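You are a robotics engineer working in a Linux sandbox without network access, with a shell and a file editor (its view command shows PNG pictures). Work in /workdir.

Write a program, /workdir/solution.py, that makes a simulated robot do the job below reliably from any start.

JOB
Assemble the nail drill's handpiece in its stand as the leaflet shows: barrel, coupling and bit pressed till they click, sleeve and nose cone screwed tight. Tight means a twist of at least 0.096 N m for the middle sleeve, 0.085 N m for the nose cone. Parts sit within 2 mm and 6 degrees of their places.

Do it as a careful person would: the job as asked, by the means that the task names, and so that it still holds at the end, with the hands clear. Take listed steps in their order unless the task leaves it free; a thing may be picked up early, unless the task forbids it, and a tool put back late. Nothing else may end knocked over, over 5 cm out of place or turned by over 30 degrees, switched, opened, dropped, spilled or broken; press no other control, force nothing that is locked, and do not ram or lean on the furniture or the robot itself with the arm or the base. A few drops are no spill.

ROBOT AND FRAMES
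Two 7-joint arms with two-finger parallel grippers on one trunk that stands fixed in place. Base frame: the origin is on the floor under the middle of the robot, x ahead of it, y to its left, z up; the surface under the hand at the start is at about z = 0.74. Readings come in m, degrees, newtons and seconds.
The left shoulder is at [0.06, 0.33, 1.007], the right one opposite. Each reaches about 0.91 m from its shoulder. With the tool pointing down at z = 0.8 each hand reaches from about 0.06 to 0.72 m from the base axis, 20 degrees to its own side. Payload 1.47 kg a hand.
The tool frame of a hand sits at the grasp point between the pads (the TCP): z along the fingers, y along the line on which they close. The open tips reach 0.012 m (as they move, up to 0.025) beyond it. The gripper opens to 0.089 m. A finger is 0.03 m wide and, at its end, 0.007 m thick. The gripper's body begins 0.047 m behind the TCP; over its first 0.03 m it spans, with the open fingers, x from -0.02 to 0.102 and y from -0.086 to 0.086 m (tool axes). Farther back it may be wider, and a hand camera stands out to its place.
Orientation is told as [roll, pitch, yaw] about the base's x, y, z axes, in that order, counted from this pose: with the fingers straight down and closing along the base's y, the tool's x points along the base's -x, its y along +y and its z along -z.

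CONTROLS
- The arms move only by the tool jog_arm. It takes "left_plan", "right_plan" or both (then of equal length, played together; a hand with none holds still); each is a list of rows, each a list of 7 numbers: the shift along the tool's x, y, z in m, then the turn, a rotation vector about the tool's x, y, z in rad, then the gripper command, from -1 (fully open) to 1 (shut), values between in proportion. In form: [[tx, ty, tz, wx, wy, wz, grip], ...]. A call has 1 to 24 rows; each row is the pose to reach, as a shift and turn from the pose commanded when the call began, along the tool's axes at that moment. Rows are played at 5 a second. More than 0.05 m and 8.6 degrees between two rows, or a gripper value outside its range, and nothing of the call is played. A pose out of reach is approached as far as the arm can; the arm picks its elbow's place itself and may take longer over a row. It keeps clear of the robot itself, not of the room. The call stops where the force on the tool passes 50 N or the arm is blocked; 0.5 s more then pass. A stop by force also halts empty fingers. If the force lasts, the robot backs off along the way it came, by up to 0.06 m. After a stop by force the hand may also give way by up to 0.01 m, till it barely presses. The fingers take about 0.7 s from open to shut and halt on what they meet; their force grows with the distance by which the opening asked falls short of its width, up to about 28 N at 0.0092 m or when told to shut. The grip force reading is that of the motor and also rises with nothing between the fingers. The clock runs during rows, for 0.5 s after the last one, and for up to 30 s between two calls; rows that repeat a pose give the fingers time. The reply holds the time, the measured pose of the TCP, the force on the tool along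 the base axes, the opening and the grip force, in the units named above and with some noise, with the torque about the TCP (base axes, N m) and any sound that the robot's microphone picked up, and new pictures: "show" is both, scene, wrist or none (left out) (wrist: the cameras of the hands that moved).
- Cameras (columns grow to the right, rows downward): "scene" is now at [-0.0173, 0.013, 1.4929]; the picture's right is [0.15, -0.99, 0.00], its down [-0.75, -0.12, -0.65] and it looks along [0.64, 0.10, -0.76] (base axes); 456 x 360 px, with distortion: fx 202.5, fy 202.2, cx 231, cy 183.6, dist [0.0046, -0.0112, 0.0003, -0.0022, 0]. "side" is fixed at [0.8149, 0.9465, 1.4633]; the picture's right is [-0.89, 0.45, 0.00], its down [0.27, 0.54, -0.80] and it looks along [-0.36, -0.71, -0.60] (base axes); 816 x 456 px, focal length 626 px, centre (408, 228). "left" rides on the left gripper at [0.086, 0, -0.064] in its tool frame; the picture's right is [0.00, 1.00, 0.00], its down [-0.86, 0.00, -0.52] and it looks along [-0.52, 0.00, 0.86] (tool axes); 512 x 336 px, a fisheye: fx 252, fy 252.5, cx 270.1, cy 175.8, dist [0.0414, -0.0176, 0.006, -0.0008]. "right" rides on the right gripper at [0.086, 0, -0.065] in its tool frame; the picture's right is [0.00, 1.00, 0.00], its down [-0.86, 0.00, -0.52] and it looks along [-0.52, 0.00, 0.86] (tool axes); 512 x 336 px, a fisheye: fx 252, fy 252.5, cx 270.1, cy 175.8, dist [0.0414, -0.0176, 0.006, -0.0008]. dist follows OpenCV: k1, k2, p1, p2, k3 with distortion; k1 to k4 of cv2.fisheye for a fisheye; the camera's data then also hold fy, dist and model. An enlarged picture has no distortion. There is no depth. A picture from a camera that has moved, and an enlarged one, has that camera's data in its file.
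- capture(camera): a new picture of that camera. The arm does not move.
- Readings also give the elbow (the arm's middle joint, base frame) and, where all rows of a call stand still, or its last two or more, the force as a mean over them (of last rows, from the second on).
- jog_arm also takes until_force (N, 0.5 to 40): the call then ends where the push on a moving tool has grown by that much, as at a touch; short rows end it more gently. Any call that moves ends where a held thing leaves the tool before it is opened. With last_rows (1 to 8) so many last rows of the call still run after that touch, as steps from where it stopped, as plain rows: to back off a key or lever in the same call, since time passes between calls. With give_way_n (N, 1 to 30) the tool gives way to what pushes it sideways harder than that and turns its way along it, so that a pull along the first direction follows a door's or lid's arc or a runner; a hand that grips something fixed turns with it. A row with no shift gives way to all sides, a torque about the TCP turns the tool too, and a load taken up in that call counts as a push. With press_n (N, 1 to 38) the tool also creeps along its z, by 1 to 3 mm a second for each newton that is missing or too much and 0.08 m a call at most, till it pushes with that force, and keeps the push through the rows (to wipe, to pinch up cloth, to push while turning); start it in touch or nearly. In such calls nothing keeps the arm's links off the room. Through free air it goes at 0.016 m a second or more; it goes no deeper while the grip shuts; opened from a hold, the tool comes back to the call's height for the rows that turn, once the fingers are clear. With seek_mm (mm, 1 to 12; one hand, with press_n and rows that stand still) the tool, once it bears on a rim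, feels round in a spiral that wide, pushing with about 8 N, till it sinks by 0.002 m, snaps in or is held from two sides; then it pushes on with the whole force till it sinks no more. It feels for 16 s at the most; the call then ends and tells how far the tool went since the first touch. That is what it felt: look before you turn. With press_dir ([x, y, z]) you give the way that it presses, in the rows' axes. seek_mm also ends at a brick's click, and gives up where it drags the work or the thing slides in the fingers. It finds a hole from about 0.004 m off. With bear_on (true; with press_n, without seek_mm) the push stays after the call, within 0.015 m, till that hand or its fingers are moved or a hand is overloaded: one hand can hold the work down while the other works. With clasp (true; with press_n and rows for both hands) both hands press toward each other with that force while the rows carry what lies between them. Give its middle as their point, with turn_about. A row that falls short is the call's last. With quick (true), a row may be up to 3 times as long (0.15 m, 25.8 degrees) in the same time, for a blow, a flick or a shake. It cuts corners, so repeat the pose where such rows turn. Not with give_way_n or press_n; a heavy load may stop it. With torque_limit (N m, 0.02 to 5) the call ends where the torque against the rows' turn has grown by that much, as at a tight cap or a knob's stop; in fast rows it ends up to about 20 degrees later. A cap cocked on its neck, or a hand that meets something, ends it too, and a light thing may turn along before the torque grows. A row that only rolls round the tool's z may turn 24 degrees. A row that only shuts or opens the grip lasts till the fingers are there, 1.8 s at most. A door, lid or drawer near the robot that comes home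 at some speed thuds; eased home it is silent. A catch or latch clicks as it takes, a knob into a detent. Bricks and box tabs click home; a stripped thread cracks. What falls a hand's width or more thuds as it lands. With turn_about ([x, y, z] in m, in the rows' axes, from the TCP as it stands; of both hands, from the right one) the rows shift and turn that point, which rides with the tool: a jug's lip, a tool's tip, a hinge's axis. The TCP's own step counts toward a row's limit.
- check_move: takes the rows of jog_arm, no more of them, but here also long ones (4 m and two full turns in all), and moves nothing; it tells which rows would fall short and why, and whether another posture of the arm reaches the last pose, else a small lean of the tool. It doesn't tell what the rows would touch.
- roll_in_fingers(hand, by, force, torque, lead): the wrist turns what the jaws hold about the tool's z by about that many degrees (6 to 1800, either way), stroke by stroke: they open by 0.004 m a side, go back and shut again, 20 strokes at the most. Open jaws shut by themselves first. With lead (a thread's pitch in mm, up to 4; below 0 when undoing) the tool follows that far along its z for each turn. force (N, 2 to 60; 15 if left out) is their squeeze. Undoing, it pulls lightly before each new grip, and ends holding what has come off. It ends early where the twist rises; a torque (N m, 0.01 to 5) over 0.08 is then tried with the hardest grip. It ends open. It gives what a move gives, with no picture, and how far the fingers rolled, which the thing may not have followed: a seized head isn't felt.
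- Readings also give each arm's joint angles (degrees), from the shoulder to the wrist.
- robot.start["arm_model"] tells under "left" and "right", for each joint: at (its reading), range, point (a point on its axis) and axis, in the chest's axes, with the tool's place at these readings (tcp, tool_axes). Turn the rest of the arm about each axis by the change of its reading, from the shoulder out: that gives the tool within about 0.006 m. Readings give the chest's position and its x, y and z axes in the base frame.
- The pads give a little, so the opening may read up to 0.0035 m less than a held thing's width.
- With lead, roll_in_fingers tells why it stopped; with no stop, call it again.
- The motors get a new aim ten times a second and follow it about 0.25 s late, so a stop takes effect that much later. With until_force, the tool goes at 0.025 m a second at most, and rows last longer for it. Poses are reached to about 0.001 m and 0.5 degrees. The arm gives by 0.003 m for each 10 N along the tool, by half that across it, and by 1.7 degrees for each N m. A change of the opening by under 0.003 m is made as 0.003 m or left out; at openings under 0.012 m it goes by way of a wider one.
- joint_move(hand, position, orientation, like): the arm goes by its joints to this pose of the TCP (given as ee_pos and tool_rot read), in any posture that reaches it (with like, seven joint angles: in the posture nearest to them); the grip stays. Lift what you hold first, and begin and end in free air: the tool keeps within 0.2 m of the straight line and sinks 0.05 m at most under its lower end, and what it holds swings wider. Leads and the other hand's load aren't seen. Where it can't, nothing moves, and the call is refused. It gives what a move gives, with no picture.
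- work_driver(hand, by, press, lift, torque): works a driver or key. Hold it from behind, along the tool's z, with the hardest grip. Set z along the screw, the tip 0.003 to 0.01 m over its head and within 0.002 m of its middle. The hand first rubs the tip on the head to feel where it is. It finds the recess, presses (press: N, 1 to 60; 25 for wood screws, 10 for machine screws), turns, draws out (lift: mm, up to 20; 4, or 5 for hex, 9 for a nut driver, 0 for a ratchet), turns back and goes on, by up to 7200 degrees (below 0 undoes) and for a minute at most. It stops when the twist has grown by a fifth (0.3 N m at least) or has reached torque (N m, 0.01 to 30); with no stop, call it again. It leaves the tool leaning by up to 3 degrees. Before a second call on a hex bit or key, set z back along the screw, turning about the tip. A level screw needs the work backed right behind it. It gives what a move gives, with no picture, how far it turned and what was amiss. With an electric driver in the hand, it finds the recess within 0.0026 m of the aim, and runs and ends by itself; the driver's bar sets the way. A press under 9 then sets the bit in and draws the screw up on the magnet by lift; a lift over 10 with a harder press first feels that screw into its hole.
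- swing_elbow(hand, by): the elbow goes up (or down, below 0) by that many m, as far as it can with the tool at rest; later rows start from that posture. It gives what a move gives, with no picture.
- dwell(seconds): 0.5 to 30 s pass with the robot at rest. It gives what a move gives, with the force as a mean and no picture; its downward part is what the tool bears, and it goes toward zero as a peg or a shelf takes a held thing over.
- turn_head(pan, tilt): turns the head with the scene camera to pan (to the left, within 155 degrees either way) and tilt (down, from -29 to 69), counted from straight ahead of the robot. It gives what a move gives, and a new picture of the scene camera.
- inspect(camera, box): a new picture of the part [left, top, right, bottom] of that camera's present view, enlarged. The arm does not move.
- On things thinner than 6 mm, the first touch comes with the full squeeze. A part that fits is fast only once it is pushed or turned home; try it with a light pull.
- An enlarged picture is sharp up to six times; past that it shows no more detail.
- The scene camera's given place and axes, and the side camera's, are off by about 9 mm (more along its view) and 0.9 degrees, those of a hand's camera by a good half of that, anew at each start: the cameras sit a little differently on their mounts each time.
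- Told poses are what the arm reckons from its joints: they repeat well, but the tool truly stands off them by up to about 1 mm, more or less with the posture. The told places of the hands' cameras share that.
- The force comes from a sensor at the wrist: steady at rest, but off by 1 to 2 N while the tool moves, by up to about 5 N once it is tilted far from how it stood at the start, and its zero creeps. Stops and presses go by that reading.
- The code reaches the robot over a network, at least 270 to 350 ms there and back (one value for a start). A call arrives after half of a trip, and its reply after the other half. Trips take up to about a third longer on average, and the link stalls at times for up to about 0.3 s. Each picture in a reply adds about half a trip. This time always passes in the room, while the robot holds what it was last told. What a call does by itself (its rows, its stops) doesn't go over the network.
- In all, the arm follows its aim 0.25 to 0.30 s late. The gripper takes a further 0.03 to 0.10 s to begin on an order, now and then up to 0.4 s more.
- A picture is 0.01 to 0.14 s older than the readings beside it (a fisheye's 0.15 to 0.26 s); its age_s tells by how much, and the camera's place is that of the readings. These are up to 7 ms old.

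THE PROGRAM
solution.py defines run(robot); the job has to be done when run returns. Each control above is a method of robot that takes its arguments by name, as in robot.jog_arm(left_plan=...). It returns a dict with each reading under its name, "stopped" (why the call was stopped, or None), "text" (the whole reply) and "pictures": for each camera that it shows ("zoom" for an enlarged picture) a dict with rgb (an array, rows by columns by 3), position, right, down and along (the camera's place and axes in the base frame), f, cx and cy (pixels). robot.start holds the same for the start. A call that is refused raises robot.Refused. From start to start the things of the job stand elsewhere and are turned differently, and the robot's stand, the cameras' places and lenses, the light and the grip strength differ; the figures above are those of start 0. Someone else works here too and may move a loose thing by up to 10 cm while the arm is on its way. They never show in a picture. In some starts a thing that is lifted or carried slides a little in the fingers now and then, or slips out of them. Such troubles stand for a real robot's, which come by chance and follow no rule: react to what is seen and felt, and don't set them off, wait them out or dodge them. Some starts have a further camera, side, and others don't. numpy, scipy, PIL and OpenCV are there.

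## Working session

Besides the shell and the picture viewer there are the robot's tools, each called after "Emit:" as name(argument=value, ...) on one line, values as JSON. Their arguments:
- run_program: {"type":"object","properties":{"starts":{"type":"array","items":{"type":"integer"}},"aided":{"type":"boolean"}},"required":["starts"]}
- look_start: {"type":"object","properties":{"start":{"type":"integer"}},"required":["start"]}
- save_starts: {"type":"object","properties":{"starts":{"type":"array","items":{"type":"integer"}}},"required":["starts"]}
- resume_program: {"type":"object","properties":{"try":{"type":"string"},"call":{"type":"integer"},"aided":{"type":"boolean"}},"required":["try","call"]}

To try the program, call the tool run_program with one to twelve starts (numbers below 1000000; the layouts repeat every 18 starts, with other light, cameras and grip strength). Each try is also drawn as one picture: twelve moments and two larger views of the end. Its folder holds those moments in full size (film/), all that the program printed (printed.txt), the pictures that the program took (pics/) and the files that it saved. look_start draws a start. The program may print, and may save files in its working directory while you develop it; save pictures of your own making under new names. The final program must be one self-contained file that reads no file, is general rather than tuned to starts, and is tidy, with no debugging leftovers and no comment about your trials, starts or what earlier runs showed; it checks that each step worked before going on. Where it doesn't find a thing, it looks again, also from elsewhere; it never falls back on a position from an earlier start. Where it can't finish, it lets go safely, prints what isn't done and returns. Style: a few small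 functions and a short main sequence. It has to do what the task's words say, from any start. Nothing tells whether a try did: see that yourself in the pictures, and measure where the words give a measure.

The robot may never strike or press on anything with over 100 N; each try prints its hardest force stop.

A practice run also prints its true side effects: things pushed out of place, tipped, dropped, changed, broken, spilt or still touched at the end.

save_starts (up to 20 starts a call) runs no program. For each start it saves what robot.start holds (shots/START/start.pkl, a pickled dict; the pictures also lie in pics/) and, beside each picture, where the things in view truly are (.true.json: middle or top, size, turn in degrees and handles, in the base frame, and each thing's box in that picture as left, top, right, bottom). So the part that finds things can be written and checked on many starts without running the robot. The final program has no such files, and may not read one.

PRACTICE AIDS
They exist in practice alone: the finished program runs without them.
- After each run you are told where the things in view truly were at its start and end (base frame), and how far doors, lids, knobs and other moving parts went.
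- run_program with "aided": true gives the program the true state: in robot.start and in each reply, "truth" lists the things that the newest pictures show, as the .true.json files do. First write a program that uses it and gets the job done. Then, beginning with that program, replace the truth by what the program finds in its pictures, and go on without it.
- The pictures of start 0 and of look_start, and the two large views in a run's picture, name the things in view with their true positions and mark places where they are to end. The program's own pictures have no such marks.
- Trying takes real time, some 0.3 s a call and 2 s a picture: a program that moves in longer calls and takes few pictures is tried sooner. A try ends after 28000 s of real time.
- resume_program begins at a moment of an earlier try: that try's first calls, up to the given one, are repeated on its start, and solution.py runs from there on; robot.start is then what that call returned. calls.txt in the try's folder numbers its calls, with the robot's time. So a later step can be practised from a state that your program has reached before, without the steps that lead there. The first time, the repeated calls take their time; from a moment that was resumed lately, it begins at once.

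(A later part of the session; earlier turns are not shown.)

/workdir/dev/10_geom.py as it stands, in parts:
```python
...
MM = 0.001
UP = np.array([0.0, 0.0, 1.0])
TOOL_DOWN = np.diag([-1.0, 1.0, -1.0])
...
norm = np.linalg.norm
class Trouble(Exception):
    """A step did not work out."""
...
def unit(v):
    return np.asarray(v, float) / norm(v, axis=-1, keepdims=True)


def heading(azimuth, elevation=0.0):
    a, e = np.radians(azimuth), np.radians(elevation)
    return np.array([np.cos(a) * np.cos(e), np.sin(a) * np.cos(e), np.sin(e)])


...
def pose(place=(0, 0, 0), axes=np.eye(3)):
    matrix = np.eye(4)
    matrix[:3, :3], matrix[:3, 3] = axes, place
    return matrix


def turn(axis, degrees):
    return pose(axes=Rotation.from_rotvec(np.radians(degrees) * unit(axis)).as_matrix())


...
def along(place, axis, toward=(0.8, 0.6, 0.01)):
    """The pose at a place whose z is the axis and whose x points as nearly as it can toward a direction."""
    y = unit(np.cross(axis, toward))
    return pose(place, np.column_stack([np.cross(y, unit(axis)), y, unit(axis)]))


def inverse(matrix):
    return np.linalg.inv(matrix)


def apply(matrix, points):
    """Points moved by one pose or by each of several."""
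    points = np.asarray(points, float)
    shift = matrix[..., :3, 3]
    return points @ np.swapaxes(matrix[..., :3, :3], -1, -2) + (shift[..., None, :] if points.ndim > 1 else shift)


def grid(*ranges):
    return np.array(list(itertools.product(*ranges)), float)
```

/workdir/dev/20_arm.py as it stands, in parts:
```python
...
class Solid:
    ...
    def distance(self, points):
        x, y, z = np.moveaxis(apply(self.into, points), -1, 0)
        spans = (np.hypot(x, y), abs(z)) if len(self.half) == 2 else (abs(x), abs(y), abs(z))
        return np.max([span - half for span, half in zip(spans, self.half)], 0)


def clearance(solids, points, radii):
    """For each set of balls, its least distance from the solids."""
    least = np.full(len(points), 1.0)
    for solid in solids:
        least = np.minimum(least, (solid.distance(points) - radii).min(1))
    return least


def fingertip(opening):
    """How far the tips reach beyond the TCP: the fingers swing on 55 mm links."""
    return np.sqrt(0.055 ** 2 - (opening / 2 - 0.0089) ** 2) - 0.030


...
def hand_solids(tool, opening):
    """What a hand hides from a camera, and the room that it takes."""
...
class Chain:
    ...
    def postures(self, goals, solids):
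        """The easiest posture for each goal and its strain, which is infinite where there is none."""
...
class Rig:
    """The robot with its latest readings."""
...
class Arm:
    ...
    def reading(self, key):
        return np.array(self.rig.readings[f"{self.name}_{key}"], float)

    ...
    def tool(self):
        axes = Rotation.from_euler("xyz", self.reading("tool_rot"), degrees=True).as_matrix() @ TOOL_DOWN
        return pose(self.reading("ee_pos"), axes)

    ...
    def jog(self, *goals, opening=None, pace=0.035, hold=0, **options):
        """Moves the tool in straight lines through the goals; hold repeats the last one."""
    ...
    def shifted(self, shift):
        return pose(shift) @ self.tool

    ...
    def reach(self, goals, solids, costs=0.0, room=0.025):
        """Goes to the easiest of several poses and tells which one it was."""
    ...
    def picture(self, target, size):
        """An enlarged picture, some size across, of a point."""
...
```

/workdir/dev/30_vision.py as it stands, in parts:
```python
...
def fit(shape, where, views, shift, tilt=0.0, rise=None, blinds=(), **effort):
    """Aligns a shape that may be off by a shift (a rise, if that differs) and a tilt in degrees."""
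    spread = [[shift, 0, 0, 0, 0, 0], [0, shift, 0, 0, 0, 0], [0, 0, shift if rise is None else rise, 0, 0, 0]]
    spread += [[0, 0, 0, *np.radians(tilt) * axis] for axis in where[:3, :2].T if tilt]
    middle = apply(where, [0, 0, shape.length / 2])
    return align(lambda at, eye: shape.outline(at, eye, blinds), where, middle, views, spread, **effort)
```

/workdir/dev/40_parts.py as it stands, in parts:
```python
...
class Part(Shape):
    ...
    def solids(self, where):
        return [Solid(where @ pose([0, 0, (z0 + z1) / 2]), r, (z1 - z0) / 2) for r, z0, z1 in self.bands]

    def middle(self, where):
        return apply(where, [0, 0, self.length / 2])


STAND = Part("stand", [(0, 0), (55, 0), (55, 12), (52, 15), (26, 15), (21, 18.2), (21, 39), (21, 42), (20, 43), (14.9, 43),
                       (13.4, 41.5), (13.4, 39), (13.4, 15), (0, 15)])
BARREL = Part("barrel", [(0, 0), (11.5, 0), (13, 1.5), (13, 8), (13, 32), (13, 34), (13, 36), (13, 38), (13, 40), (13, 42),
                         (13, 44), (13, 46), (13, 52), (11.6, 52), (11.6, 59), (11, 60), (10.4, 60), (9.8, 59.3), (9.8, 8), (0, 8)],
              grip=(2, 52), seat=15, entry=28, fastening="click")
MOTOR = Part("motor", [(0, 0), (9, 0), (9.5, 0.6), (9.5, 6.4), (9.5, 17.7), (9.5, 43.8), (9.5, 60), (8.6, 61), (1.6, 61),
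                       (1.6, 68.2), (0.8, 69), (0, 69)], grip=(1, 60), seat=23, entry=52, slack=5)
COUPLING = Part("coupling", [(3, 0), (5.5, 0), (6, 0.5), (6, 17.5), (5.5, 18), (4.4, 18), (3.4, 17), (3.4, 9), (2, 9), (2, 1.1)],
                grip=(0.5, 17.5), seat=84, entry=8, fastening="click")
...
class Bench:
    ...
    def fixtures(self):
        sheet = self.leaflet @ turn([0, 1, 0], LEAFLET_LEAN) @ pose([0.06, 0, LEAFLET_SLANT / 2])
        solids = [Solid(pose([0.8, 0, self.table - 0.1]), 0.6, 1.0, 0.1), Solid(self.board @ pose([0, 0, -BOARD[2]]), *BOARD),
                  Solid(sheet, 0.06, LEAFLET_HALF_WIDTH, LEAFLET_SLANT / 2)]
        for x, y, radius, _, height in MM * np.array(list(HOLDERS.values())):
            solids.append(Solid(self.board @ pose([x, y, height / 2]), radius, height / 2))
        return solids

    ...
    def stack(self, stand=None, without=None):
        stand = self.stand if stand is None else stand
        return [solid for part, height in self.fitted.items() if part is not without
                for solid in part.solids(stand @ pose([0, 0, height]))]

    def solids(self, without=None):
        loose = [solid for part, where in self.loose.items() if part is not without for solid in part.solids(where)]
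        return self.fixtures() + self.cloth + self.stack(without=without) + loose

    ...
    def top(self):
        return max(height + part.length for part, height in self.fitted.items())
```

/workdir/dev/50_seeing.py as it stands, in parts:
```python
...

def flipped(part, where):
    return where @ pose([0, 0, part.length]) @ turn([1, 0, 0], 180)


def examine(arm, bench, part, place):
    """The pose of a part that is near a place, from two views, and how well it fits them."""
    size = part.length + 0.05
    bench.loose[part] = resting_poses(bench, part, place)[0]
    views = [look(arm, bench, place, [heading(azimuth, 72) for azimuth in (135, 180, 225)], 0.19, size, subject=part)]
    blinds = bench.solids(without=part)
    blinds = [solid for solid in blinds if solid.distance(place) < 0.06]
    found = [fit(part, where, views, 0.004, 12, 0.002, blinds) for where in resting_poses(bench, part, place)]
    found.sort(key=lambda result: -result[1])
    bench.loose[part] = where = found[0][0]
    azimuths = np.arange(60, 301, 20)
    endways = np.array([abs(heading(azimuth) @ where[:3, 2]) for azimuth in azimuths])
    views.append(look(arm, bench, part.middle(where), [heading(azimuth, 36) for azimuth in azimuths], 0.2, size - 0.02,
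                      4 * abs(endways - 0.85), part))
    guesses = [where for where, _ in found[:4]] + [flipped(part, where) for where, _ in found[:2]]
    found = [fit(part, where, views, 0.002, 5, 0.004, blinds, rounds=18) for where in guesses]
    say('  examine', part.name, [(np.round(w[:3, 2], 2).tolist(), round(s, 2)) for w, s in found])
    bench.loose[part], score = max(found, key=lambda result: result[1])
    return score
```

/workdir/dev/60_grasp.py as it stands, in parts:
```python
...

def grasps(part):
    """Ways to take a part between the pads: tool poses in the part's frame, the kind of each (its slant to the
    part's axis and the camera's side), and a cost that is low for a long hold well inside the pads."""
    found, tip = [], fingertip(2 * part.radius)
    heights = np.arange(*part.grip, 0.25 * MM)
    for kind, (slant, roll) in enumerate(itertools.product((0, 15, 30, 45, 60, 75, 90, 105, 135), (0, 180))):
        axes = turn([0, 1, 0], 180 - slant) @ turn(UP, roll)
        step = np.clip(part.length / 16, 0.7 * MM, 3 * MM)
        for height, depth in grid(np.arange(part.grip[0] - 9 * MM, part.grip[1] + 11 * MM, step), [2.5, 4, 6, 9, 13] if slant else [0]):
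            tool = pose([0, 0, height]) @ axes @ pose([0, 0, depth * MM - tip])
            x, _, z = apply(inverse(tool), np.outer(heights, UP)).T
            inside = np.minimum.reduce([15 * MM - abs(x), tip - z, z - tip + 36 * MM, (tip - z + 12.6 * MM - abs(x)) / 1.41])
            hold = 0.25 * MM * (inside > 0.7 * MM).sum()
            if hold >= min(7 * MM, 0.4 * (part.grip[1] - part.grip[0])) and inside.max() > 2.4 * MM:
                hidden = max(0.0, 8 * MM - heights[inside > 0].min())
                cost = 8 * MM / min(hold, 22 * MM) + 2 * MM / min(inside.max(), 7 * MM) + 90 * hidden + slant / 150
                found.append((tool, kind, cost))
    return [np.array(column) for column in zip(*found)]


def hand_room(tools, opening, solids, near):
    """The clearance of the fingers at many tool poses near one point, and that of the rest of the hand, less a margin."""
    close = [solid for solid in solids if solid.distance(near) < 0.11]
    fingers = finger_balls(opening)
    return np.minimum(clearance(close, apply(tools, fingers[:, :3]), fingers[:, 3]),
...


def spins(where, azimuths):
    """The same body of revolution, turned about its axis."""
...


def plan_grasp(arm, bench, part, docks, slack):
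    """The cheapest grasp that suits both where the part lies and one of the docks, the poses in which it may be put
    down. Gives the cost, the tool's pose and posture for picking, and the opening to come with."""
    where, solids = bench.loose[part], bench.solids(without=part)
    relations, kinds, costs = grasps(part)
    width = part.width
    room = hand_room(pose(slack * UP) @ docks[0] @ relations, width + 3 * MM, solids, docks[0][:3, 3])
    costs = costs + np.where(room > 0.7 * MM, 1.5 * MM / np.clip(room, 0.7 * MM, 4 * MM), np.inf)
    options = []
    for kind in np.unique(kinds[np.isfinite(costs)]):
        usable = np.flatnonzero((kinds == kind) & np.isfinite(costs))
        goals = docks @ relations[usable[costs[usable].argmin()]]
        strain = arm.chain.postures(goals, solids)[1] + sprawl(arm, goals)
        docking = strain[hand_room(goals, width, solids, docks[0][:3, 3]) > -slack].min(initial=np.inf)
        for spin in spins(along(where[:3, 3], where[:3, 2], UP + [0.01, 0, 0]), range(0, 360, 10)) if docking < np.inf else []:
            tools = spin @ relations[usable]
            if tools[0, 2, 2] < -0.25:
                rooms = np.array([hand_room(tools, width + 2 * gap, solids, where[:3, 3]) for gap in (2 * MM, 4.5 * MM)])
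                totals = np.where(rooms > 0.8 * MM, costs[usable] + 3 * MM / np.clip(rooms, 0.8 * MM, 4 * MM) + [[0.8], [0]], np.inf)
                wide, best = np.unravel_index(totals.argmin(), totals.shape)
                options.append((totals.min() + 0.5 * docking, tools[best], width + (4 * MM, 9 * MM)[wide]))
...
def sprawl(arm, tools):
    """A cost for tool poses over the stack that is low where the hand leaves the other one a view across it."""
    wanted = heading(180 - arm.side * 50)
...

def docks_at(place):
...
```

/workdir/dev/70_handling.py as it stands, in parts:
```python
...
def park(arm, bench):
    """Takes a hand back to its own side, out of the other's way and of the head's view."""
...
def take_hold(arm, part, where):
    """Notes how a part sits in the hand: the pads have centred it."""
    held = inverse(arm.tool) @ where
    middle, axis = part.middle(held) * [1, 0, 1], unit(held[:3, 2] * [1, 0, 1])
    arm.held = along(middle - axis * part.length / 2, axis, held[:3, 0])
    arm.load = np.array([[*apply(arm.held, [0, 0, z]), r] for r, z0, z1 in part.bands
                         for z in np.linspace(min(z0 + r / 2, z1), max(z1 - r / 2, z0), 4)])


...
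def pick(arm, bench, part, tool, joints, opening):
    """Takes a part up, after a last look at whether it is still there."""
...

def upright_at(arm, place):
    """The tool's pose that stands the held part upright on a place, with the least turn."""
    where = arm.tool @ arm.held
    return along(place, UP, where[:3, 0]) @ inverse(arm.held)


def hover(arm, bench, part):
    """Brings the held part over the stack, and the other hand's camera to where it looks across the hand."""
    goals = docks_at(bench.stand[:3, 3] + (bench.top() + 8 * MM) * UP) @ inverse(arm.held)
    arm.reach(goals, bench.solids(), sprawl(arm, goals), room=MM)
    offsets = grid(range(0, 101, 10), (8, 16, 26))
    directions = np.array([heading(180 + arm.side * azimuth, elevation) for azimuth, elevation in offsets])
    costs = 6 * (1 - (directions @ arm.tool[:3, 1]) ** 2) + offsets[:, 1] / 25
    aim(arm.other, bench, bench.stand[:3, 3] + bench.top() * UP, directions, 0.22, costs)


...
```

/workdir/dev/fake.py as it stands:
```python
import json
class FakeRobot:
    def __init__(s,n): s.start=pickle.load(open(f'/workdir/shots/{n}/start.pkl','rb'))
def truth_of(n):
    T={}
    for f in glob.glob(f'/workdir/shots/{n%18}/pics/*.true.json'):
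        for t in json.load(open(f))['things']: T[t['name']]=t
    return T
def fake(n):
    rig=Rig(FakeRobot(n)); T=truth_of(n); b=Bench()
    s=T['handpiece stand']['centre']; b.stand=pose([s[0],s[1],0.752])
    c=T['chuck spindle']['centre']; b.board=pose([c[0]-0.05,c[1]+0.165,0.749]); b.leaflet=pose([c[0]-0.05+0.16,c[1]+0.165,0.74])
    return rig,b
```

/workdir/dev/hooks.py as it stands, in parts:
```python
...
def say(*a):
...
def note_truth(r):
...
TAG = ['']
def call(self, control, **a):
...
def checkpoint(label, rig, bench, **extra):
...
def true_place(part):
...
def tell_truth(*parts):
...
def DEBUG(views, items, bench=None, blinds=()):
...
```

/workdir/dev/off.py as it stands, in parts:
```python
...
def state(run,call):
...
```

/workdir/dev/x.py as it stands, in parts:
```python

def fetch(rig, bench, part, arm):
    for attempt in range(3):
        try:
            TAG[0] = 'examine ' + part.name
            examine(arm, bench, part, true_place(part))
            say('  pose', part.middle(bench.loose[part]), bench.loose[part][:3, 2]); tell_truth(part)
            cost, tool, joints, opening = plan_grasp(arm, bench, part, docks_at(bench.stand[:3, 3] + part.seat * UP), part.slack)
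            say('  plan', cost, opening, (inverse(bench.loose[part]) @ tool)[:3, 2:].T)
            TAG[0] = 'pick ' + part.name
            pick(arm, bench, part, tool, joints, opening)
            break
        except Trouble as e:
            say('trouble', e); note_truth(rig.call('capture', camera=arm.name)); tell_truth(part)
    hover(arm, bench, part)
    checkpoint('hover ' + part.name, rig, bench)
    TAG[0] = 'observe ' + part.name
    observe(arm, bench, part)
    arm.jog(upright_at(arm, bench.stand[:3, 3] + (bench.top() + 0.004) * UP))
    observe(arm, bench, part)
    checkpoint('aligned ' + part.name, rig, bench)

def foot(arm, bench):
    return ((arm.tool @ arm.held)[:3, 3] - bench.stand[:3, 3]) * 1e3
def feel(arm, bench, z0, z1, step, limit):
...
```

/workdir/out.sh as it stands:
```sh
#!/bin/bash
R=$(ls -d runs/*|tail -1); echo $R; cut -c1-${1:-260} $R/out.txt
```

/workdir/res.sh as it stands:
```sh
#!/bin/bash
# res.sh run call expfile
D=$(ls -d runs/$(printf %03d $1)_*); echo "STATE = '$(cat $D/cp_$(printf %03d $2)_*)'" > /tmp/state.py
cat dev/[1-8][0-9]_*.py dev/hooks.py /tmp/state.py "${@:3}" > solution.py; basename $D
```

View /tmp/a.png

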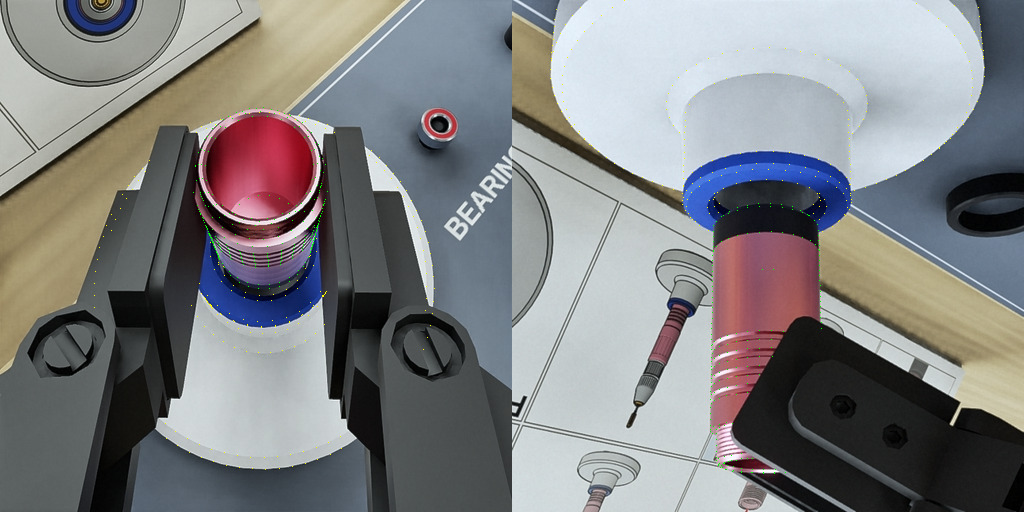

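```bash
cd /workdir; cat > /tmp/t.py <<'E'
exec(open('/workdir/dev/off.py').read()); exec(open('/workdir/dev/fake.py').read())
for n in range(18):
    rig=Rig(FakeRobot(n)); T=truth_of(n); s=np.array(T['handpiece stand']['centre']); out=[]
    for arm in rig.arms:
        G=np.array([pose([s[0],s[1],z],TOOL_DOWN) for z in (0.87,0.91,0.95,0.99)])
        j,st=arm.chain.postures(G,[]); out.append((round(norm(s[:2]-arm.chain.points[0][:2]),3),np.where(np.isfinite(st),np.degrees(j[:,3]),-1).round().tolist()))
    print(n,s[:2],rig.readings['chest position'],out)
E
python3 /tmp/t.py
```

```text
0 [0.652 0.15 ] [-0.0001, -0.0, 1.0069] [(np.float64(0.619), [86.0, 83.0, 78.0, 72.0]), (np.float64(0.762), [-1.0, -1.0, -1.0, -1.0])]
1 [ 0.663 -0.071] [0.0002, 0.0001, 1.007] [(np.float64(0.724), [-1.0, -1.0, -1.0, -1.0]), (np.float64(0.656), [72.0, 68.0, 63.0, 55.0])]
2 [0.602 0.   ] [-0.0001, 0.0003, 1.007] [(np.float64(0.635), [80.0, 77.0, 72.0, 66.0]), (np.float64(0.634), [81.0, 77.0, 72.0, 66.0])]
3 [0.596 0.09 ] [0.0, 0.0002, 1.0069] [(np.float64(0.587), [96.0, 93.0, 89.0, 84.0]), (np.float64(0.681), [60.0, 55.0, 48.0, 32.0])]
4 [ 0.63  -0.005] [-0.0, -0.0, 1.0069] [(np.float64(0.661), [70.0, 66.0, 60.0, 52.0]), (np.float64(0.656), [72.0, 68.0, 63.0, 55.0])]
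5 [0.618 0.033] [0.0, 0.0, 1.007] [(np.float64(0.632), [81.0, 78.0, 73.0, 67.0]), (np.float64(0.666), [68.0, 64.0, 58.0, 49.0])]
6 [0.602 0.1  ] [0.0, 0.0001, 1.0071] [(np.float64(0.589), [95.0, 92.0, 88.0, 83.0]), (np.float64(0.692), [54.0, 48.0, 37.0, -1.0])]
7 [0.602 0.05 ] [-0.0002, 0.0001, 1.0069] [(np.float64(0.61), [89.0, 86.0, 81.0, 76.0]), (np.float64(0.662), [70.0, 66.0, 60.0, 51.0])]
8 [0.652 0.05 ] [0.0001, -0.0001, 1.0069] [(np.float64(0.655), [73.0, 69.0, 63.0, 56.0]), (np.float64(0.703), [45.0, 35.0, -1.0, -1.0])]
9 [0.608 0.002] [-0.0, -0.0003, 1.0068] [(np.float64(0.639), [79.0, 75.0, 71.0, 64.0]), (np.float64(0.641), [78.0, 75.0, 70.0, 63.0])]
10 [0.602 0.   ] [0.0001, 0.0, 1.0071] [(np.float64(0.635), [80.0, 77.0, 72.0, 66.0]), (np.float64(0.634), [81.0, 77.0, 72.0, 66.0])]
11 [ 0.634 -0.057] [-0.0, 0.0, 1.0072] [(np.float64(0.692), [53.0, 47.0, 36.0, -1.0]), (np.float64(0.635), [80.0, 77.0, 72.0, 66.0])]
12 [ 0.684 -0.054] [0.0001, -0.0, 1.007] [(np.float64(0.733), [-1.0, -1.0, -1.0, -1.0]), (np.float64(0.682), [60.0, 55.0, 47.0, 28.0])]
13 [0.691 0.126] [-0.0002, -0.0001, 1.0071] [(np.float64(0.663), [69.0, 65.0, 59.0, 50.0]), (np.float64(0.779), [-1.0, -1.0, -1.0, -1.0])]
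14 [0.61  0.105] [-0.0001, -0.0001, 1.0069] [(np.float64(0.594), [94.0, 91.0, 87.0, 81.0]), (np.float64(0.701), [47.0, 38.0, -1.0, -1.0])]
15 [0.598 0.012] [-0.0, -0.0001, 1.007] [(np.float64(0.625), [84.0, 81.0, 76.0, 70.0]), (np.float64(0.637), [79.0, 76.0, 71.0, 65.0])]
16 [0.602 0.   ] [-0.0, -0.0, 1.0071] [(np.float64(0.635), [80.0, 77.0, 72.0, 66.0]), (np.float64(0.635), [80.0, 77.0, 72.0, 66.0])]
17 [ 0.671 -0.001] [-0.0001, 0.0, 1.0069] [(np.float64(0.695), [51.0, 45.0, 30.0, -1.0]), (np.float64(0.694), [52.0, 46.0, 33.0, -1.0])]
```

```bash
cd /workdir; python3 - <<'E'
s=open('/workdir/dev/60_grasp.py').read()
s=s.replace('''def grasps(part):''','''def grasps(part, slants):''').replace("itertools.product((0, 15, 30, 45, 60, 75, 90, 105, 135), (0, 180))","itertools.product(slants, (0, 180))")
s=s.replace("def plan_grasp(arm, bench, part, docks, slack):","def plan_grasp(arm, bench, part, docks, slack, slants=(0, 15, 30, 45, 60, 75, 90, 105, 135), dock_cost=None):")
s=s.replace("grasps(part)\n","grasps(part, slants)\n")
s=s.replace("[1] + sprawl(arm, goals)","[1] + (dock_cost(arm, goals) if dock_cost else 0)")
s+='''

def free_spot(bench, part):
    """A clear place on the table in front of the board that both hands reach."""
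    spots = apply(bench.board, grid(np.arange(-0.24, -0.149, 0.02), np.arange(-0.2, 0.21, 0.02), [0.02]))
    others = [solid for other, where in bench.loose.items() if other is not part for solid in other.solids(where)]
    costs = norm(spots[:, :2] - [0.44, 0], axis=1) - 5 * np.minimum(clearance(others, spots[:, None], 0), 0.09)
    return np.r_[spots[costs.argmin(), :2], bench.table]


def plan_pick(rig, bench, part):
    """The arm and the grasp for taking a part to the stack or, where none suits both ends of that way, to the table
    in a better pose. Gives the docks on the table too, or None."""
    seat, spot = docks_at(bench.stand[:3, 3] + part.seat * UP), free_spot(bench, part)
    upright = docks_at(spot)
    lying = np.array([along(spot + part.radius * UP - heading(azimuth) * part.length / 2, heading(azimuth), -UP) @ turn(UP, spin)
                      for spin in (0, -25, 25) for azimuth in range(0, 360, 45)])
    slants = (0,) if part.fastening == "screw" else (0, 15, 30, 45, 60, 75)
    routes = [(0, None, (seat, part.slack, slants, sprawl)), (2, upright, (upright, 0)), (5, lying, (lying, 0))]
    best = (np.inf,)
    for extra, docks, terms in routes:
        for arm in rig.arms if best[0] > extra + 2.5 else []:
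            cost, *grasp = plan_grasp(arm, bench, part, *terms)
            say('  plan', arm.name, extra, cost)
            if cost + extra < best[0]:
                best = (cost + extra, arm, grasp, docks)
    if best[0] == np.inf:
        raise Trouble(f"there is no way to take the {part.name}")
    return best[1:]
'''
open('/workdir/dev/60_grasp.py','w').write(s)
s=open('/workdir/dev/70_handling.py').read()
s=s.replace("axis, held[:3, 0])","axis, UP + [1e-3, 0, 0])")
s=s.replace('''def upright_at(''','''def let_go(arm, bench, part, gap=4 * MM):
    """Opens the fingers a little and draws the hand back."""
    arm.jog(opening=part.width + 2 * gap, hold=1)
    arm.held, arm.load = None, np.zeros((0, 4))
    arm.jog(arm.tool @ pose([0, 0, -0.06]), pace=0.012)


def put_down(arm, bench, part, docks):
    """Sets the held part down on the table in the easiest of several poses."""
    goals = docks @ inverse(arm.held)
    low = hand_room(goals, part.width, bench.solids(), docks[0][:3, 3]) < -MM
    goal = goals[arm.reach(pose(0.03 * UP) @ goals, bench.solids(), 3 * goals[:, 2, 2] + 50 * low, room=0.01)]
    arm.jog(pose(5 * MM * UP) @ goal, pace=0.012, until_force=3)
    arm.jog(pose(-4 * MM * UP) @ goal, pace=0.001, until_force=2)
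    say('  put down', (arm.tool - goal)[:3, 3] * 1e3, arm.reading('contact_force'))
    bench.loose[part] = pose((goal - arm.tool)[2, 3] * UP) @ arm.tool @ arm.held
    let_go(arm, bench, part)


def upright_at(''')
open('/workdir/dev/70_handling.py','w').write(s)
s=open('/workdir/dev/x.py').read()
a=s.index('def fetch'); b=s.index("    hover(arm, bench, part)")
s=s[:a]+'''def fetch(rig, bench, part):
    place = true_place(part)
    for attempt in range(5):
        try:
            TAG[0] = 'examine ' + part.name
            arm = rig.left if place[1] > 0 else rig.right
            park(arm.other, bench)
            score = examine(arm, bench, part, place)
            say('  pose', part.middle(bench.loose[part]), bench.loose[part][:3, 2], score); tell_truth(part)
            arm, grasp, docks = plan_pick(rig, bench, part)
            say('  plan', arm.name, grasp[2], (inverse(bench.loose[part]) @ grasp[0])[:3, 2:].T, 'direct' if docks is None else 'staged')
            TAG[0] = 'pick ' + part.name
            park(arm.other, bench)
            pick(arm, bench, part, *grasp)
            if docks is None:
                break
            put_down(arm, bench, part, docks)
            place = part.middle(bench.loose[part])
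        except Trouble as e:
            say('trouble', e); note_truth(rig.call('capture', camera=arm.name)); tell_truth(part); place = true_place(part)
'''+s[b:]
s=s.replace("    checkpoint('aligned ' + part.name, rig, bench)\n","    checkpoint('aligned ' + part.name, rig, bench)\n    return arm\n")
open('/workdir/dev/x.py','w').write(s)
E
cat > dev/e6.py <<'E'
def after(arm, bench, part):
    TAG[0] = 'after ' + part.name
    v = arm.other.picture(bench.stand[:3, 3] + (part.seat + part.length / 2) * UP, 0.12)
    w, s = fit(part, bench.stand @ pose([0, 0, part.seat]), [v], 0.0005, 1, 0.004, bench.stack() + hand_solids(arm.tool, arm.opening), rounds=18)
    say('  seen at', (w[:3, 3] - bench.stand[:3, 3]) * 1e3, s); DEBUG([v], [(part, w)], bench)
    tell_truth(STAND, part)
    bench.fitted[part] = part.seat

def go(rig, bench):
    arm, part = rig.left, BARREL
    arm.jog(arm.shifted(0.006 * UP))
    let_go(arm, bench, part); after(arm, bench, part)
    checkpoint('done barrel', rig, bench)
    part = MOTOR
    arm = fetch(rig, bench, part)
    feel(arm, bench, 76, 66, 3, 5)
    feel(arm, bench, 60, 18, 4, 5)
    let_go(arm, bench, part); after(arm, bench, part)
    checkpoint('done motor', rig, bench)
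    part = COUPLING
    arm = fetch(rig, bench, part)
    feel(arm, bench, 94, 72, 1.5, 28)
    checkpoint('felt', rig, bench)
    arm.jog(arm.shifted(0.004 * UP))
    let_go(arm, bench, part); after(arm, bench, part)
    checkpoint('done coupling', rig, bench)
E
./res.sh 8 96 dev/x.py dev/e6.py; tail -3 runs/008_start1/calls.txt
```

```text
008_start1
94 173.7 s jog_arm
95 175.3 s jog_arm
96 175.7 s inspect
```

Emit:
resume_program(try="008_start1", call=96, aided=true)

```text
start 1: the program ran to its end; ended at 389 s after 119 calls; force stops 0; side effects: none; picture: runs/009_start1/film.png
truly, at the start (base frame, m): handpiece stand middle [0.663, -0.071, 0.772], turned 0.0 degrees; drill motor middle [0.687, 0.243, 0.774], turned 158.0 degrees; ball bearing middle [0.652, -0.153, 0.76], turned -90.0 degrees; chuck spindle middle [0.652, -0.218, 0.777], turned -90.0 degrees; lock ring middle [0.52, -0.078, 0.758], turned -144.0 degrees; handpiece barrel middle [0.638, 0.285, 0.753], turned 66.0 degrees; shaft coupling middle [0.73, 0.013, 0.746], turned 35.0 degrees; middle sleeve middle [0.609, 0.057, 0.763], turned -47.0 degrees; nose cone middle [0.435, -0.159, 0.751], turned -82.0 degrees; carbide barrel bit middle [0.566, -0.253, 0.769], turned -90.0 degrees; handpiece lesson board middle [0.603, -0.053, 0.755], turned -90.0 degrees
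truly, at the end (base frame, m): handpiece stand middle [0.663, -0.071, 0.772], turned 0.0 degrees; drill motor middle [0.663, -0.072, 0.814], turned 123.0 degrees; ball bearing middle [0.652, -0.153, 0.76], turned -90.0 degrees; chuck spindle middle [0.652, -0.218, 0.777], turned -90.0 degrees; lock ring middle [0.52, -0.077, 0.758], turned -144.0 degrees; handpiece barrel middle [0.663, -0.071, 0.797], turned 151.0 degrees; shaft coupling middle [0.442, 0.006, 0.746], turned 135.0 degrees; middle sleeve middle [0.609, 0.057, 0.763], turned -47.0 degrees; nose cone middle [0.435, -0.159, 0.751], turned -82.0 degrees; carbide barrel bit middle [0.566, -0.253, 0.769], turned -90.0 degrees; handpiece lesson board middle [0.603, -0.053, 0.755], turned -90.0 degrees; leaflet middle [0.858, 0.051, 0.873], turned -95.0 degrees
```

```bash
cd /workdir; ./out.sh
```

```text
runs/009_start1
  seen at [-0.7794, 0.3355, 15.0704] 0.4416
   truth barrel [0.662, -0.071, 0.797] yaw 151.0 tilt 0 [0.767, 0.827]
   truth stand [0.663, -0.071, 0.772] yaw 0.0 tilt 0 [0.749, 0.795]
== checkpoint 100 done barrel t 180.2
  examine motor [([0.21, 0.12, -0.97], 0.25), ([0.0, 0.01, 1.0], 0.46), ([0.01, -1.0, -0.04], 0.11), ([0.01, -1.0, -0.04], 0.11), ([-0.04, -0.07, 1.0], 0.38), ([0.01, 0.01, -1.0], 0.44)]
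  pose [0.6869, 0.2426, 0.7735] [0.0047, 0.009, 0.9999] 0.4569
   truth motor [0.687, 0.243, 0.774] yaw 158.0 tilt 0 [0.74, 0.809]
  plan left 0 3.3794
  plan right 0 4.0658
  plan left 0.028 [[0.1781, -0.1878, -0.9659], [-0.0037, 0.0039, 0.0753]] direct
  last look 0.569 [0.5597, 0.2566, -0.3334] 0.6184
  at grasp [0.475, -0.8156, -0.4585] [-0.2, -0.3, 0.6]
  closed 0.0182 27.7 [0.0, -0.1, 0.6]
  lifted 0.0182 [-0.1, -0.3, -0.4]
== checkpoint 120 hover motor t 218.2
  stack [-0.8455, 0.4795, 0.3382] 0.283
    view [0.7394, -1.0596, -0.3642] 0.4455
    view [-0.0649, 0.0674, -0.011] 0.2831
  held [-1.2666, 0.8437, 0.9523] [0.0033, 0.0052, 1.0] 0.4926 off [-0.4682, 0.1182]
  stack [-0.0648, -0.1886, 0.2319] 0.2932
    view [0.6298, -0.7995, -0.2894] 0.4472
    view [-0.1307, 0.1371, 0.0025] 0.2858
  held [-0.0669, 0.4633, -0.8048] [0.0033, 0.0082, 1.0] 0.4782 off [-0.477, -0.8219]
== checkpoint 125 aligned motor t 220.6
  z 76 [0.2, 0.8, 74.7] [0.0, -0.3, -0.4] [0.07, 0.02, 0.01]
  z 73 [0.6, 0.9, 73.9] [0.3, -0.3, -0.2] [0.07, 0.06, 0.01]
  z 70 [-0.2, -0.3, 70.9] [-0.1, 0.9, 1.9] [0.16, 0.04, 0.02]
  z 67 [-0.4, 0.2, 66.7] [0.7, 0.3, 2.0] [0.11, -0.01, 0.02]
  z 60 [0.4, 0.1, 59.8] [-0.4, 0.2, 1.1] [0.11, 0.05, 0.02]
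  z 56 [-0.0, -0.1, 56.4] [0.4, 0.7, 2.1] [0.1, 0.04, 0.0]
  z 52 [-0.2, 0.1, 52.6] [0.7, 0.6, 2.5] [0.16, -0.01, 0.02]
  z 48 [0.2, -0.2, 47.7] [-0.3, 0.4, 2.0] [0.11, 0.04, 0.01]
  z 44 [0.1, 0.4, 44.2] [0.0, 0.2, 2.3] [0.1, 0.06, 0.0]
  z 40 [0.0, -0.2, 40.2] [0.6, 1.6, 2.6] [0.12, -0.01, 0.01]
  z 36 [-0.1, 0.3, 35.1] [0.6, 0.5, 1.3] [0.15, 0.04, 0.01]
  z 32 [-0.1, -0.4, 32.9] [0.1, 1.8, 2.8] [0.2, -0.01, 0.02]
  z 28 [0.0, 0.0, 27.6] [0.7, 2.0, 2.2] [0.17, 0.03, 0.0]
  z 24 [0.2, -0.4, 26.0] [-0.3, 1.9, 4.0] [0.17, 0.08, 0.0]
  z 20 [1.0, -1.2, 26.3] [-1.9, 2.5, 10.6] [0.17, 0.08, 0.0]
  seen at [0.1368, 0.0557, 26.2192] 0.3101
   truth motor [0.663, -0.072, 0.814] yaw 123.0 tilt 1 [0.779, 0.848]
   truth stand [0.663, -0.071, 0.772] yaw 0.0 tilt 0 [0.749, 0.795]
== checkpoint 143 done motor t 247.6
  examine coupling [([0.57, -0.82, -0.01], 0.51), ([0.57, -0.82, -0.01], 0.51), ([-0.57, 0.82, -0.02], 0.46), ([0.57, -0.82, -0.01], 0.51), ([-0.57, 0.82, -0.02], 0.46), ([-0.58, 0.82, -0.01], 0.46)]
  pose [0.7304, 0.0121, 0.7446] [0.5676, -0.8232, -0.0095] 0.5111
   truth coupling [0.73, 0.013, 0.746] yaw 35.0 tilt 90 [0.739, 0.753]
  plan left 0 inf
  plan right 0 inf
  plan left 2 inf
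  plan right 2 inf
  plan left 5 inf
  plan right 5 inf
trouble there is no way to take the coupling
   truth coupling [0.73, 0.013, 0.746] yaw 35.0 tilt 90 [0.739, 0.753]
  examine coupling [([-0.58, 0.82, -0.0], 0.49), ([0.58, -0.82, 0.0], 0.57), ([0.58, -0.82, 0.0], 0.57), ([0.58, -0.82, 0.0], 0.57), ([0.58, -0.82, 0.0], 0.57), ([-0.58, 0.82, -0.0], 0.49)]
  pose [0.7304, 0.0127, 0.7451] [0.5778, -0.8161, 0.0039] 0.5679
   truth coupling [0.73, 0.013, 0.746] yaw 35.0 tilt 90 [0.739, 0.753]
  plan left 0 inf
  plan right 0 inf
  plan left 2 inf
  plan right 2 inf
  plan left 5 inf
  plan right 5 inf
trouble there is no way to take the coupling
   truth coupling [0.73, 0.013, 0.746] yaw 35.0 tilt 90 [0.739, 0.753]
  examine coupling [([-0.57, 0.82, 0.0], 0.5), ([-0.57, 0.82, 0.0], 0.5), ([-0.57, 0.82, 0.0], 0.5), ([0.58, -0.82, 0.0], 0.58), ([0.58, -0.82, -0.0], 0.58), ([0.58, -0.82, -0.0], 0.58)]
  pose [0.7303, 0.0122, 0.745] [0.5769, -0.8168, -0.0001] 0.5754
   truth coupling [0.73, 0.013, 0.746] yaw 35.0 tilt 90 [0.739, 0.753]
  plan left 0 inf
  plan right 0 inf
  plan left 2 inf
  plan right 2 inf
  plan left 5 inf
  plan right 5 inf
trouble there is no way to take the coupling
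   truth coupling [0.73, 0.013, 0.746] yaw 35.0 tilt 90 [0.739, 0.753]
  examine coupling [([0.57, -0.82, -0.01], 0.54), ([-0.57, 0.82, 0.01], 0.47), ([-0.57, 0.82, 0.01], 0.47), ([0.57, -0.82, -0.01], 0.54), ([-0.57, 0.82, 0.01], 0.47), ([0.57, -0.82, -0.01], 0.54)]
  pose [0.7306, 0.0129, 0.7453] [0.5702, -0.8215, -0.0083] 0.5379
   truth coupling [0.73, 0.013, 0.746] yaw 35.0 tilt 90 [0.739, 0.753]
  plan left 0 inf
  plan right 0 inf
  plan left 2 inf
  plan right 2 inf
  plan left 5 8.2363
  plan right 5 8.209
  plan right 0.016 [[0.1547, -0.988, 0.0], [-0.0035, 0.0222, 0.0005]] staged
  last look 0.5929 [-0.6132, 0.5952, -0.3212] 0.747
  at grasp [-0.3892, -0.0298, -0.6267] [-1.0, 0.7, -0.3]
  closed 0.0122 27.8 [-0.9, 0.4, -0.3]
  lifted 0.0122 [-1.2, 0.6, -0.5]
  #190 jog_arm stopped in row 8 (right hand): the force on the tool changed by as much as was asked; the commanded pose now lies on the row's line, as far along as the tool got stopped in row 8 (right hand): the force on the tool changed by as much as was aske
  put down [-0.0902, 0.4098, -1.0333] [-1.0, 0.6, 0.0]
  examine coupling [([0.71, 0.71, 0.0], 0.55), ([0.71, 0.71, 0.0], 0.55), ([-0.71, -0.7, -0.01], 0.48), ([-0.7, -0.71, 0.04], 0.47), ([-0.71, -0.7, -0.01], 0.48), ([-0.7, -0.71, 0.04], 0.47)]
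  pose [0.4433, 0.0052, 0.7456] [0.7056, 0.7086, 0.0038] 0.5525
   truth coupling [0.444, 0.006, 0.746] yaw 135.0 tilt 90 [0.739, 0.753]
  plan left 0 inf
  plan right 0 inf
  plan left 2 inf
  plan right 2 inf
  plan left 5 4.2068
  plan right 5 4.0666
  plan right 0.021 [[-0.1863, 0.9825, 0.0], [0.0042, -0.022, 0.0207]] staged
  last look 0.6279 [0.051, 1.766, -0.4873] 0.1534
  at grasp [-0.3633, 0.4103, 0.7395] [-0.9, 1.0, -0.1]
  closed 0.0122 28.1 [-1.1, 0.6, -0.3]
  lifted 0.0122 [-1.3, 0.7, -0.5]
  #213 jog_arm stopped in row 10 (right hand): the force on the tool changed by as much as was asked; the commanded pose now lies on the row's line, as far along as the tool got stopped in row 10 (right hand): the force on the tool changed by as much as was as
  put down [-0.0026, 0.2974, -1.2826] [-1.1, 0.6, 0.5]
Traceback (most recent call last):
ValueError: not enough values to unpack (expected 2, got 0)

During handling of the above exception, another exception occurred:

Traceback (most recent call last):
  File "solution.py", line 991, in run
    go(rig, bench)
    ~~^^^^^^^^^^^^
  File "solution.py", line 1015, in go
    arm = fetch(rig, bench, part)
  File "solution.py", line 969, in fetch
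    hover(arm, bench, part)
    ~~~~~^^^^^^^^^^^^^^^^^^
  File "solution.py", line 811, in hover
    goals = docks_at(bench.stand[:3, 3] + (bench.top() + 8 * MM) * UP) @ inverse(arm.held)
                                                                         ~~~~~~~^^^^^^^^^^
  File "solution.py", line 60, in inverse
    return np.linalg.inv(matrix)
           ~~~~~~~~~~~~~^^^^^^^^
numpy.linalg.LinAlgError: 0-dimensional array given. Array must be at least two-dimensional
```

```bash
cd /workdir; python3 - <<'E'
s=open('/workdir/dev/60_grasp.py').read()
s=s.replace("else (0, 15, 30, 45, 60, 75)\n","else (0, 15, 30, 45, 60, 75, 90)\n")
open('/workdir/dev/60_grasp.py','w').write(s)
s=open('/workdir/dev/50_seeing.py').read()
s=s.replace('''    bench.loose[part], score = max(found, key=lambda result: result[1])
    return score
''','''    where, score = max(found, key=lambda result: result[1])
    bench.loose[part] = rested(bench, part, where)
    return score
''').replace('''def flipped(''','''def rested(bench, part, where):
    """A part's pose, raised as far as it seems to sink into the table or the board."""
    rims = apply(where, [(r * np.cos(a), r * np.sin(a), z) for r, z in part.section for a in np.arange(0, 6.28, 0.2)])
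    sunk = -min(solid.distance(rims).min() for solid in bench.fixtures()[:2])
    return pose(max(0, sunk) * UP) @ where


def flipped(''')
open('/workdir/dev/50_seeing.py','w').write(s)
E
cat > /tmp/t.py <<'E'
exec(open('/workdir/dev/off.py').read())
MOTOR.seat=0.027; COUPLING.seat=0.088
rig,bench,_=state(9,143)
bench.fitted[MOTOR]=0.027
bench.table=bench.stand[2,3]-0.012; bench.board[2,3]=bench.stand[2,3]-0.003
for c,ax in (([0.7304, 0.0127, 0.7451],[0.5778, -0.8161, 0.0039]),([0.4433, 0.0052, 0.7456],[0.7056, 0.7086, 0.0038])):
    bench.loose[COUPLING]=rested(bench,COUPLING,along(np.array(c)-unit(ax)*0.009,ax))
    t=time.time(); arm,g,d=plan_pick(rig,bench,COUPLING); print(arm.name,g[2],(inverse(bench.loose[COUPLING])@g[0])[:3,2:].T,d is None,time.time()-t)
E
python3 /tmp/t.py
```

```text
  plan left 0 inf
  plan right 0 8.1933
  plan left 2 inf
  plan right 2 inf
  plan left 5 inf
  plan right 5 6.133
right 0.021 [[ 0.1556 -0.9878  0.    ]
 [-0.0035  0.0222  0.0162]] True 2.662482738494873
  plan left 0 5.2759
  plan right 0 4.9887
  plan left 2 inf
  plan right 2 inf
right 0.021 [[-0.0505  0.9987  0.    ]
 [ 0.0011 -0.0224  0.0208]] True 1.884610652923584
```

```bash
cd /workdir; cat >> dev/x.py <<'E'

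def after(arm, bench, part, seat=None):
    TAG[0] = 'after ' + part.name
    seat = part.seat if seat is None else seat * MM
    v = arm.other.picture(bench.stand[:3, 3] + (seat + part.length / 2) * UP, part.length + 0.05)
    w, s = fit(part, bench.stand @ pose([0, 0, seat]), [v], 0.0005, 1, 0.004, bench.stack(without=part) + hand_solids(arm.tool, arm.opening), rounds=18)
    say('  seen at', (w[:3, 3] - bench.stand[:3, 3]) * 1e3, s); DEBUG([v], [(part, w)], bench)
    tell_truth(STAND, part)
    part.seat = bench.fitted[part] = round(true_place(part)[2] - part.length / 2 - 0.752, 4)
    say('  seat', part.seat)

def prod(arm, bench, top, force, opening=0.0):
    arm.jog(opening=opening)
    tip = fingertip(opening)
    goals = spins(pose(bench.stand[:3, 3] + (top + tip + 0.01) * UP, TOOL_DOWN), range(0, 360, 30))
    g = goals[arm.reach(goals, bench.solids(), room=0.001)]
    for z in np.arange(0.008, 0.04, 0.002):
        arm.jog(pose(-z * UP) @ g, pace=0.002)
        f = arm.reading('contact_force'); say('  prod', (arm.tool[2, 3] - tip - bench.stand[2, 3]) * 1e3, f)
        if f[2] > force: break
    arm.jog(pose(0.03 * UP) @ g)
E
cat > dev/e6.py <<'E'
def go(rig, bench):
    bench.table=bench.stand[2,3]-0.012; bench.board[2,3]=bench.stand[2,3]-0.003
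    bench.fitted[MOTOR] = 0.027
    park(rig.left, bench)
    prod(rig.right, bench, 0.096, 12)
    note_truth(rig.call('capture', camera='right')); tell_truth(MOTOR)
    MOTOR.seat = bench.fitted[MOTOR] = round(true_place(MOTOR)[2] - MOTOR.length / 2 - 0.752, 4)
    part = COUPLING; part.seat = MOTOR.seat + 0.061
    arm = fetch(rig, bench, part)
    feel(arm, bench, bench.top() * 1e3 + 2, 72, 1.5, 30)
    checkpoint('felt', rig, bench)
    arm.jog(arm.shifted(0.004 * UP))
    let_go(arm, bench, part); after(arm, bench, part)
    checkpoint('done coupling', rig, bench)
E
./res.sh 9 143 dev/x.py dev/e6.py
```

```text
009_start1
```

Emit:
resume_program(try="009_start1", call=143, aided=true)

```text
start 1: the program ran to its end; ended at 353 s after 62 calls; force stops 0; side effects: drill bit is still touched; picture: runs/010_start1/film.png
truly, at the start (base frame, m): handpiece stand middle [0.663, -0.071, 0.772], turned 0.0 degrees; drill motor middle [0.687, 0.243, 0.774], turned 158.0 degrees; ball bearing middle [0.652, -0.153, 0.76], turned -90.0 degrees; chuck spindle middle [0.652, -0.218, 0.777], turned -90.0 degrees; lock ring middle [0.52, -0.078, 0.758], turned -144.0 degrees; handpiece barrel middle [0.638, 0.285, 0.753], turned 66.0 degrees; shaft coupling middle [0.73, 0.013, 0.746], turned 35.0 degrees; middle sleeve middle [0.609, 0.057, 0.763], turned -47.0 degrees; nose cone middle [0.435, -0.159, 0.751], turned -82.0 degrees; carbide barrel bit middle [0.566, -0.253, 0.769], turned -90.0 degrees; handpiece lesson board middle [0.603, -0.053, 0.755], turned -90.0 degrees
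truly, at the end (base frame, m): handpiece stand middle [0.662, -0.071, 0.772], turned 0.0 degrees; drill motor middle [0.661, -0.072, 0.814], turned 123.0 degrees; ball bearing middle [0.652, -0.153, 0.76], turned -90.0 degrees; chuck spindle middle [0.652, -0.218, 0.777], turned -90.0 degrees; lock ring middle [0.519, -0.078, 0.758], turned -144.0 degrees; handpiece barrel middle [0.662, -0.072, 0.797], turned 151.0 degrees; shaft coupling middle [0.66, -0.073, 0.852], turned 65.0 degrees; middle sleeve middle [0.609, 0.056, 0.763], turned -47.0 degrees; nose cone middle [0.435, -0.159, 0.751], turned -82.0 degrees; carbide barrel bit middle [0.565, -0.254, 0.769], turned -93.0 degrees; handpiece lesson board middle [0.602, -0.053, 0.755], turned -90.0 degrees; leaflet middle [0.858, 0.051, 0.873], turned -95.0 degrees; pink t-shirt middle [0.699, -0.467, 0.784], its own corners (two of the hem, then the upper outer ends) [[0.605, -0.475, 0.743], [0.709, -0.449, 0.742], [0.618, -0.596, 0.752], [0.63, -0.408, 0.741]], the middle of its top edge [0.809, -0.499, 0.745], 12% lying open
```

```bash
cd /workdir; ./out.sh 200
```

```text
runs/010_start1
  prod 98.7967 [-0.6, 0.7, -0.1]
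  prod 96.4967 [-1.1, 0.5, 1.5]
  prod 96.3967 [-1.3, 1.3, 4.2]
  prod 96.0967 [-4.1, 0.3, 10.5]
  prod 95.9967 [-4.4, 0.1, 17.5]
   truth motor [0.663, -0.072, 0.814] yaw 123.0 tilt 1 [0.779, 0.848]
  examine coupling [([-0.58, 0.82, -0.0], 0.49), ([-0.58, 0.82, -0.0], 0.49), ([0.58, -0.82, 0.0], 0.57), ([0.58, -0.82, 0.0], 0.57), ([0.58, -0.82, 0.0], 0.57), ([0.58, -0.82, 0.0], 0.56)]
  pose [0.7304, 0.0119, 0.7454] [0.5781, -0.816, 0.0028] 0.5659
   truth coupling [0.73, 0.013, 0.746] yaw 35.0 tilt 90 [0.739, 0.753]
  plan left 0 inf
  plan right 0 8.2031
  plan left 2 inf
  plan right 2 inf
  plan left 5 inf
  plan right 5 6.1553
  plan right 0.021 [[0.155, -0.9879, 0.0], [-0.0035, 0.0222, 0.0162]] direct
  last look 0.5928 [-0.2268, 1.2784, -0.3579] 0.2753
  at grasp [0.8068, 0.2706, -0.5223] [-1.0, 0.6, 0.0]
  closed 0.0122 27.9 [-0.9, 0.7, 0.0]
  lifted 0.0122 [-1.1, 0.7, -0.3]
== checkpoint 182 hover coupling t 326.6
  stack [0.6404, -0.8934, 0.4181] 0.1569
    view [0.2885, 0.7455, 1.3067] 0.1844
    view [0.0004, 0.0005, 0.0004] 0.1615
  held [-0.3574, -0.6777, -1.6428] [-0.0023, -0.0102, 0.9999] 0.5011 off [-1.9866, -0.2538]
  stack [0.0858, -0.0174, 0.3569] 0.1604
    view [0.2312, 0.7111, 1.1898] 0.1914
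    view [-0.002, -0.0032, 0.0037] 0.1752
  held [-0.4857, -0.4456, -0.0035] [-0.0017, 0.0009, 1.0] 0.4989 off [-0.0334, -0.3109]
== checkpoint 187 aligned coupling t 329.0
  z 98.5 [-0.5, 0.1, 98.7] [-1.3, -1.4, -2.1] [0.28, -0.16, -0.05]
  z 97.0 [0.5, 0.0, 96.5] [-1.3, -1.6, -2.4] [0.31, -0.18, -0.03]
  z 95.5 [0.3, -0.1, 95.5] [-1.2, -1.7, -1.9] [0.25, -0.14, -0.01]
  z 94.0 [-0.6, 0.5, 94.8] [-1.5, -1.6, -0.5] [0.29, -0.17, -0.02]
  z 92.5 [0.1, 0.7, 93.9] [-2.1, -1.4, 2.0] [0.36, -0.19, 0.0]
  z 91.0 [0.5, 0.3, 93.4] [-3.1, -1.4, 6.0] [0.43, -0.21, -0.01]
  z 89.5 [0.7, 0.7, 92.6] [-2.3, -1.6, 9.1] [0.48, -0.26, -0.02]
  z 88.0 [0.8, 0.8, 91.4] [-2.9, -2.6, 14.3] [0.55, -0.29, 0.0]
  z 86.5 [1.1, 1.1, 90.4] [-3.1, -2.6, 19.8] [0.66, -0.36, -0.03]
  z 85.0 [1.0, 1.0, 87.3] [-2.0, -1.5, 21.4] [0.74, -0.42, -0.05]
  z 83.5 [-0.1, 0.3, 83.5] [-1.3, -0.5, 20.1] [0.72, -0.4, -0.03]
  z 82.0 [-0.2, 0.9, 83.3] [-2.5, -0.2, 23.1] [0.77, -0.41, -0.02]
  z 80.5 [-0.2, 0.7, 83.3] [-2.9, -0.4, 26.5] [0.87, -0.33, 0.04]
  z 79.0 [-0.1, 0.9, 83.3] [-6.0, -1.7, 33.4] [1.0, -0.32, 0.0]
== checkpoint 201 felt t 348.1
  seen at [-0.0068, 0.0703, 90.6103] 0.1973
   truth coupling [0.66, -0.073, 0.852] yaw 65.0 tilt 2 [0.842, 0.861]
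   truth stand [0.662, -0.071, 0.772] yaw 0.0 tilt 0 [0.749, 0.795]
  seat 0.091
== checkpoint 205 done coupling t 352.7
```

```bash
cd /workdir; rm -f /tmp/a.png; python3 -c "
import cv2,glob,numpy as np
f=sorted(glob.glob('runs/010_start1/d_*'));print(f)
a=cv2.imread(f[1]);b=cv2.imread(f[2]);c=cv2.imread('runs/010_start1/film.png')[600:,:640]
c=cv2.resize(c,(819,512))[:,150:662]
cv2.imwrite('/tmp/a.png',np.vstack([a,np.hstack([b,c])]))"
```

```text
['runs/010_start1/d_184_observe_coupling.jpg', 'runs/010_start1/d_187_observe_coupling.jpg', 'runs/010_start1/d_205_after_coupling.jpg']
```

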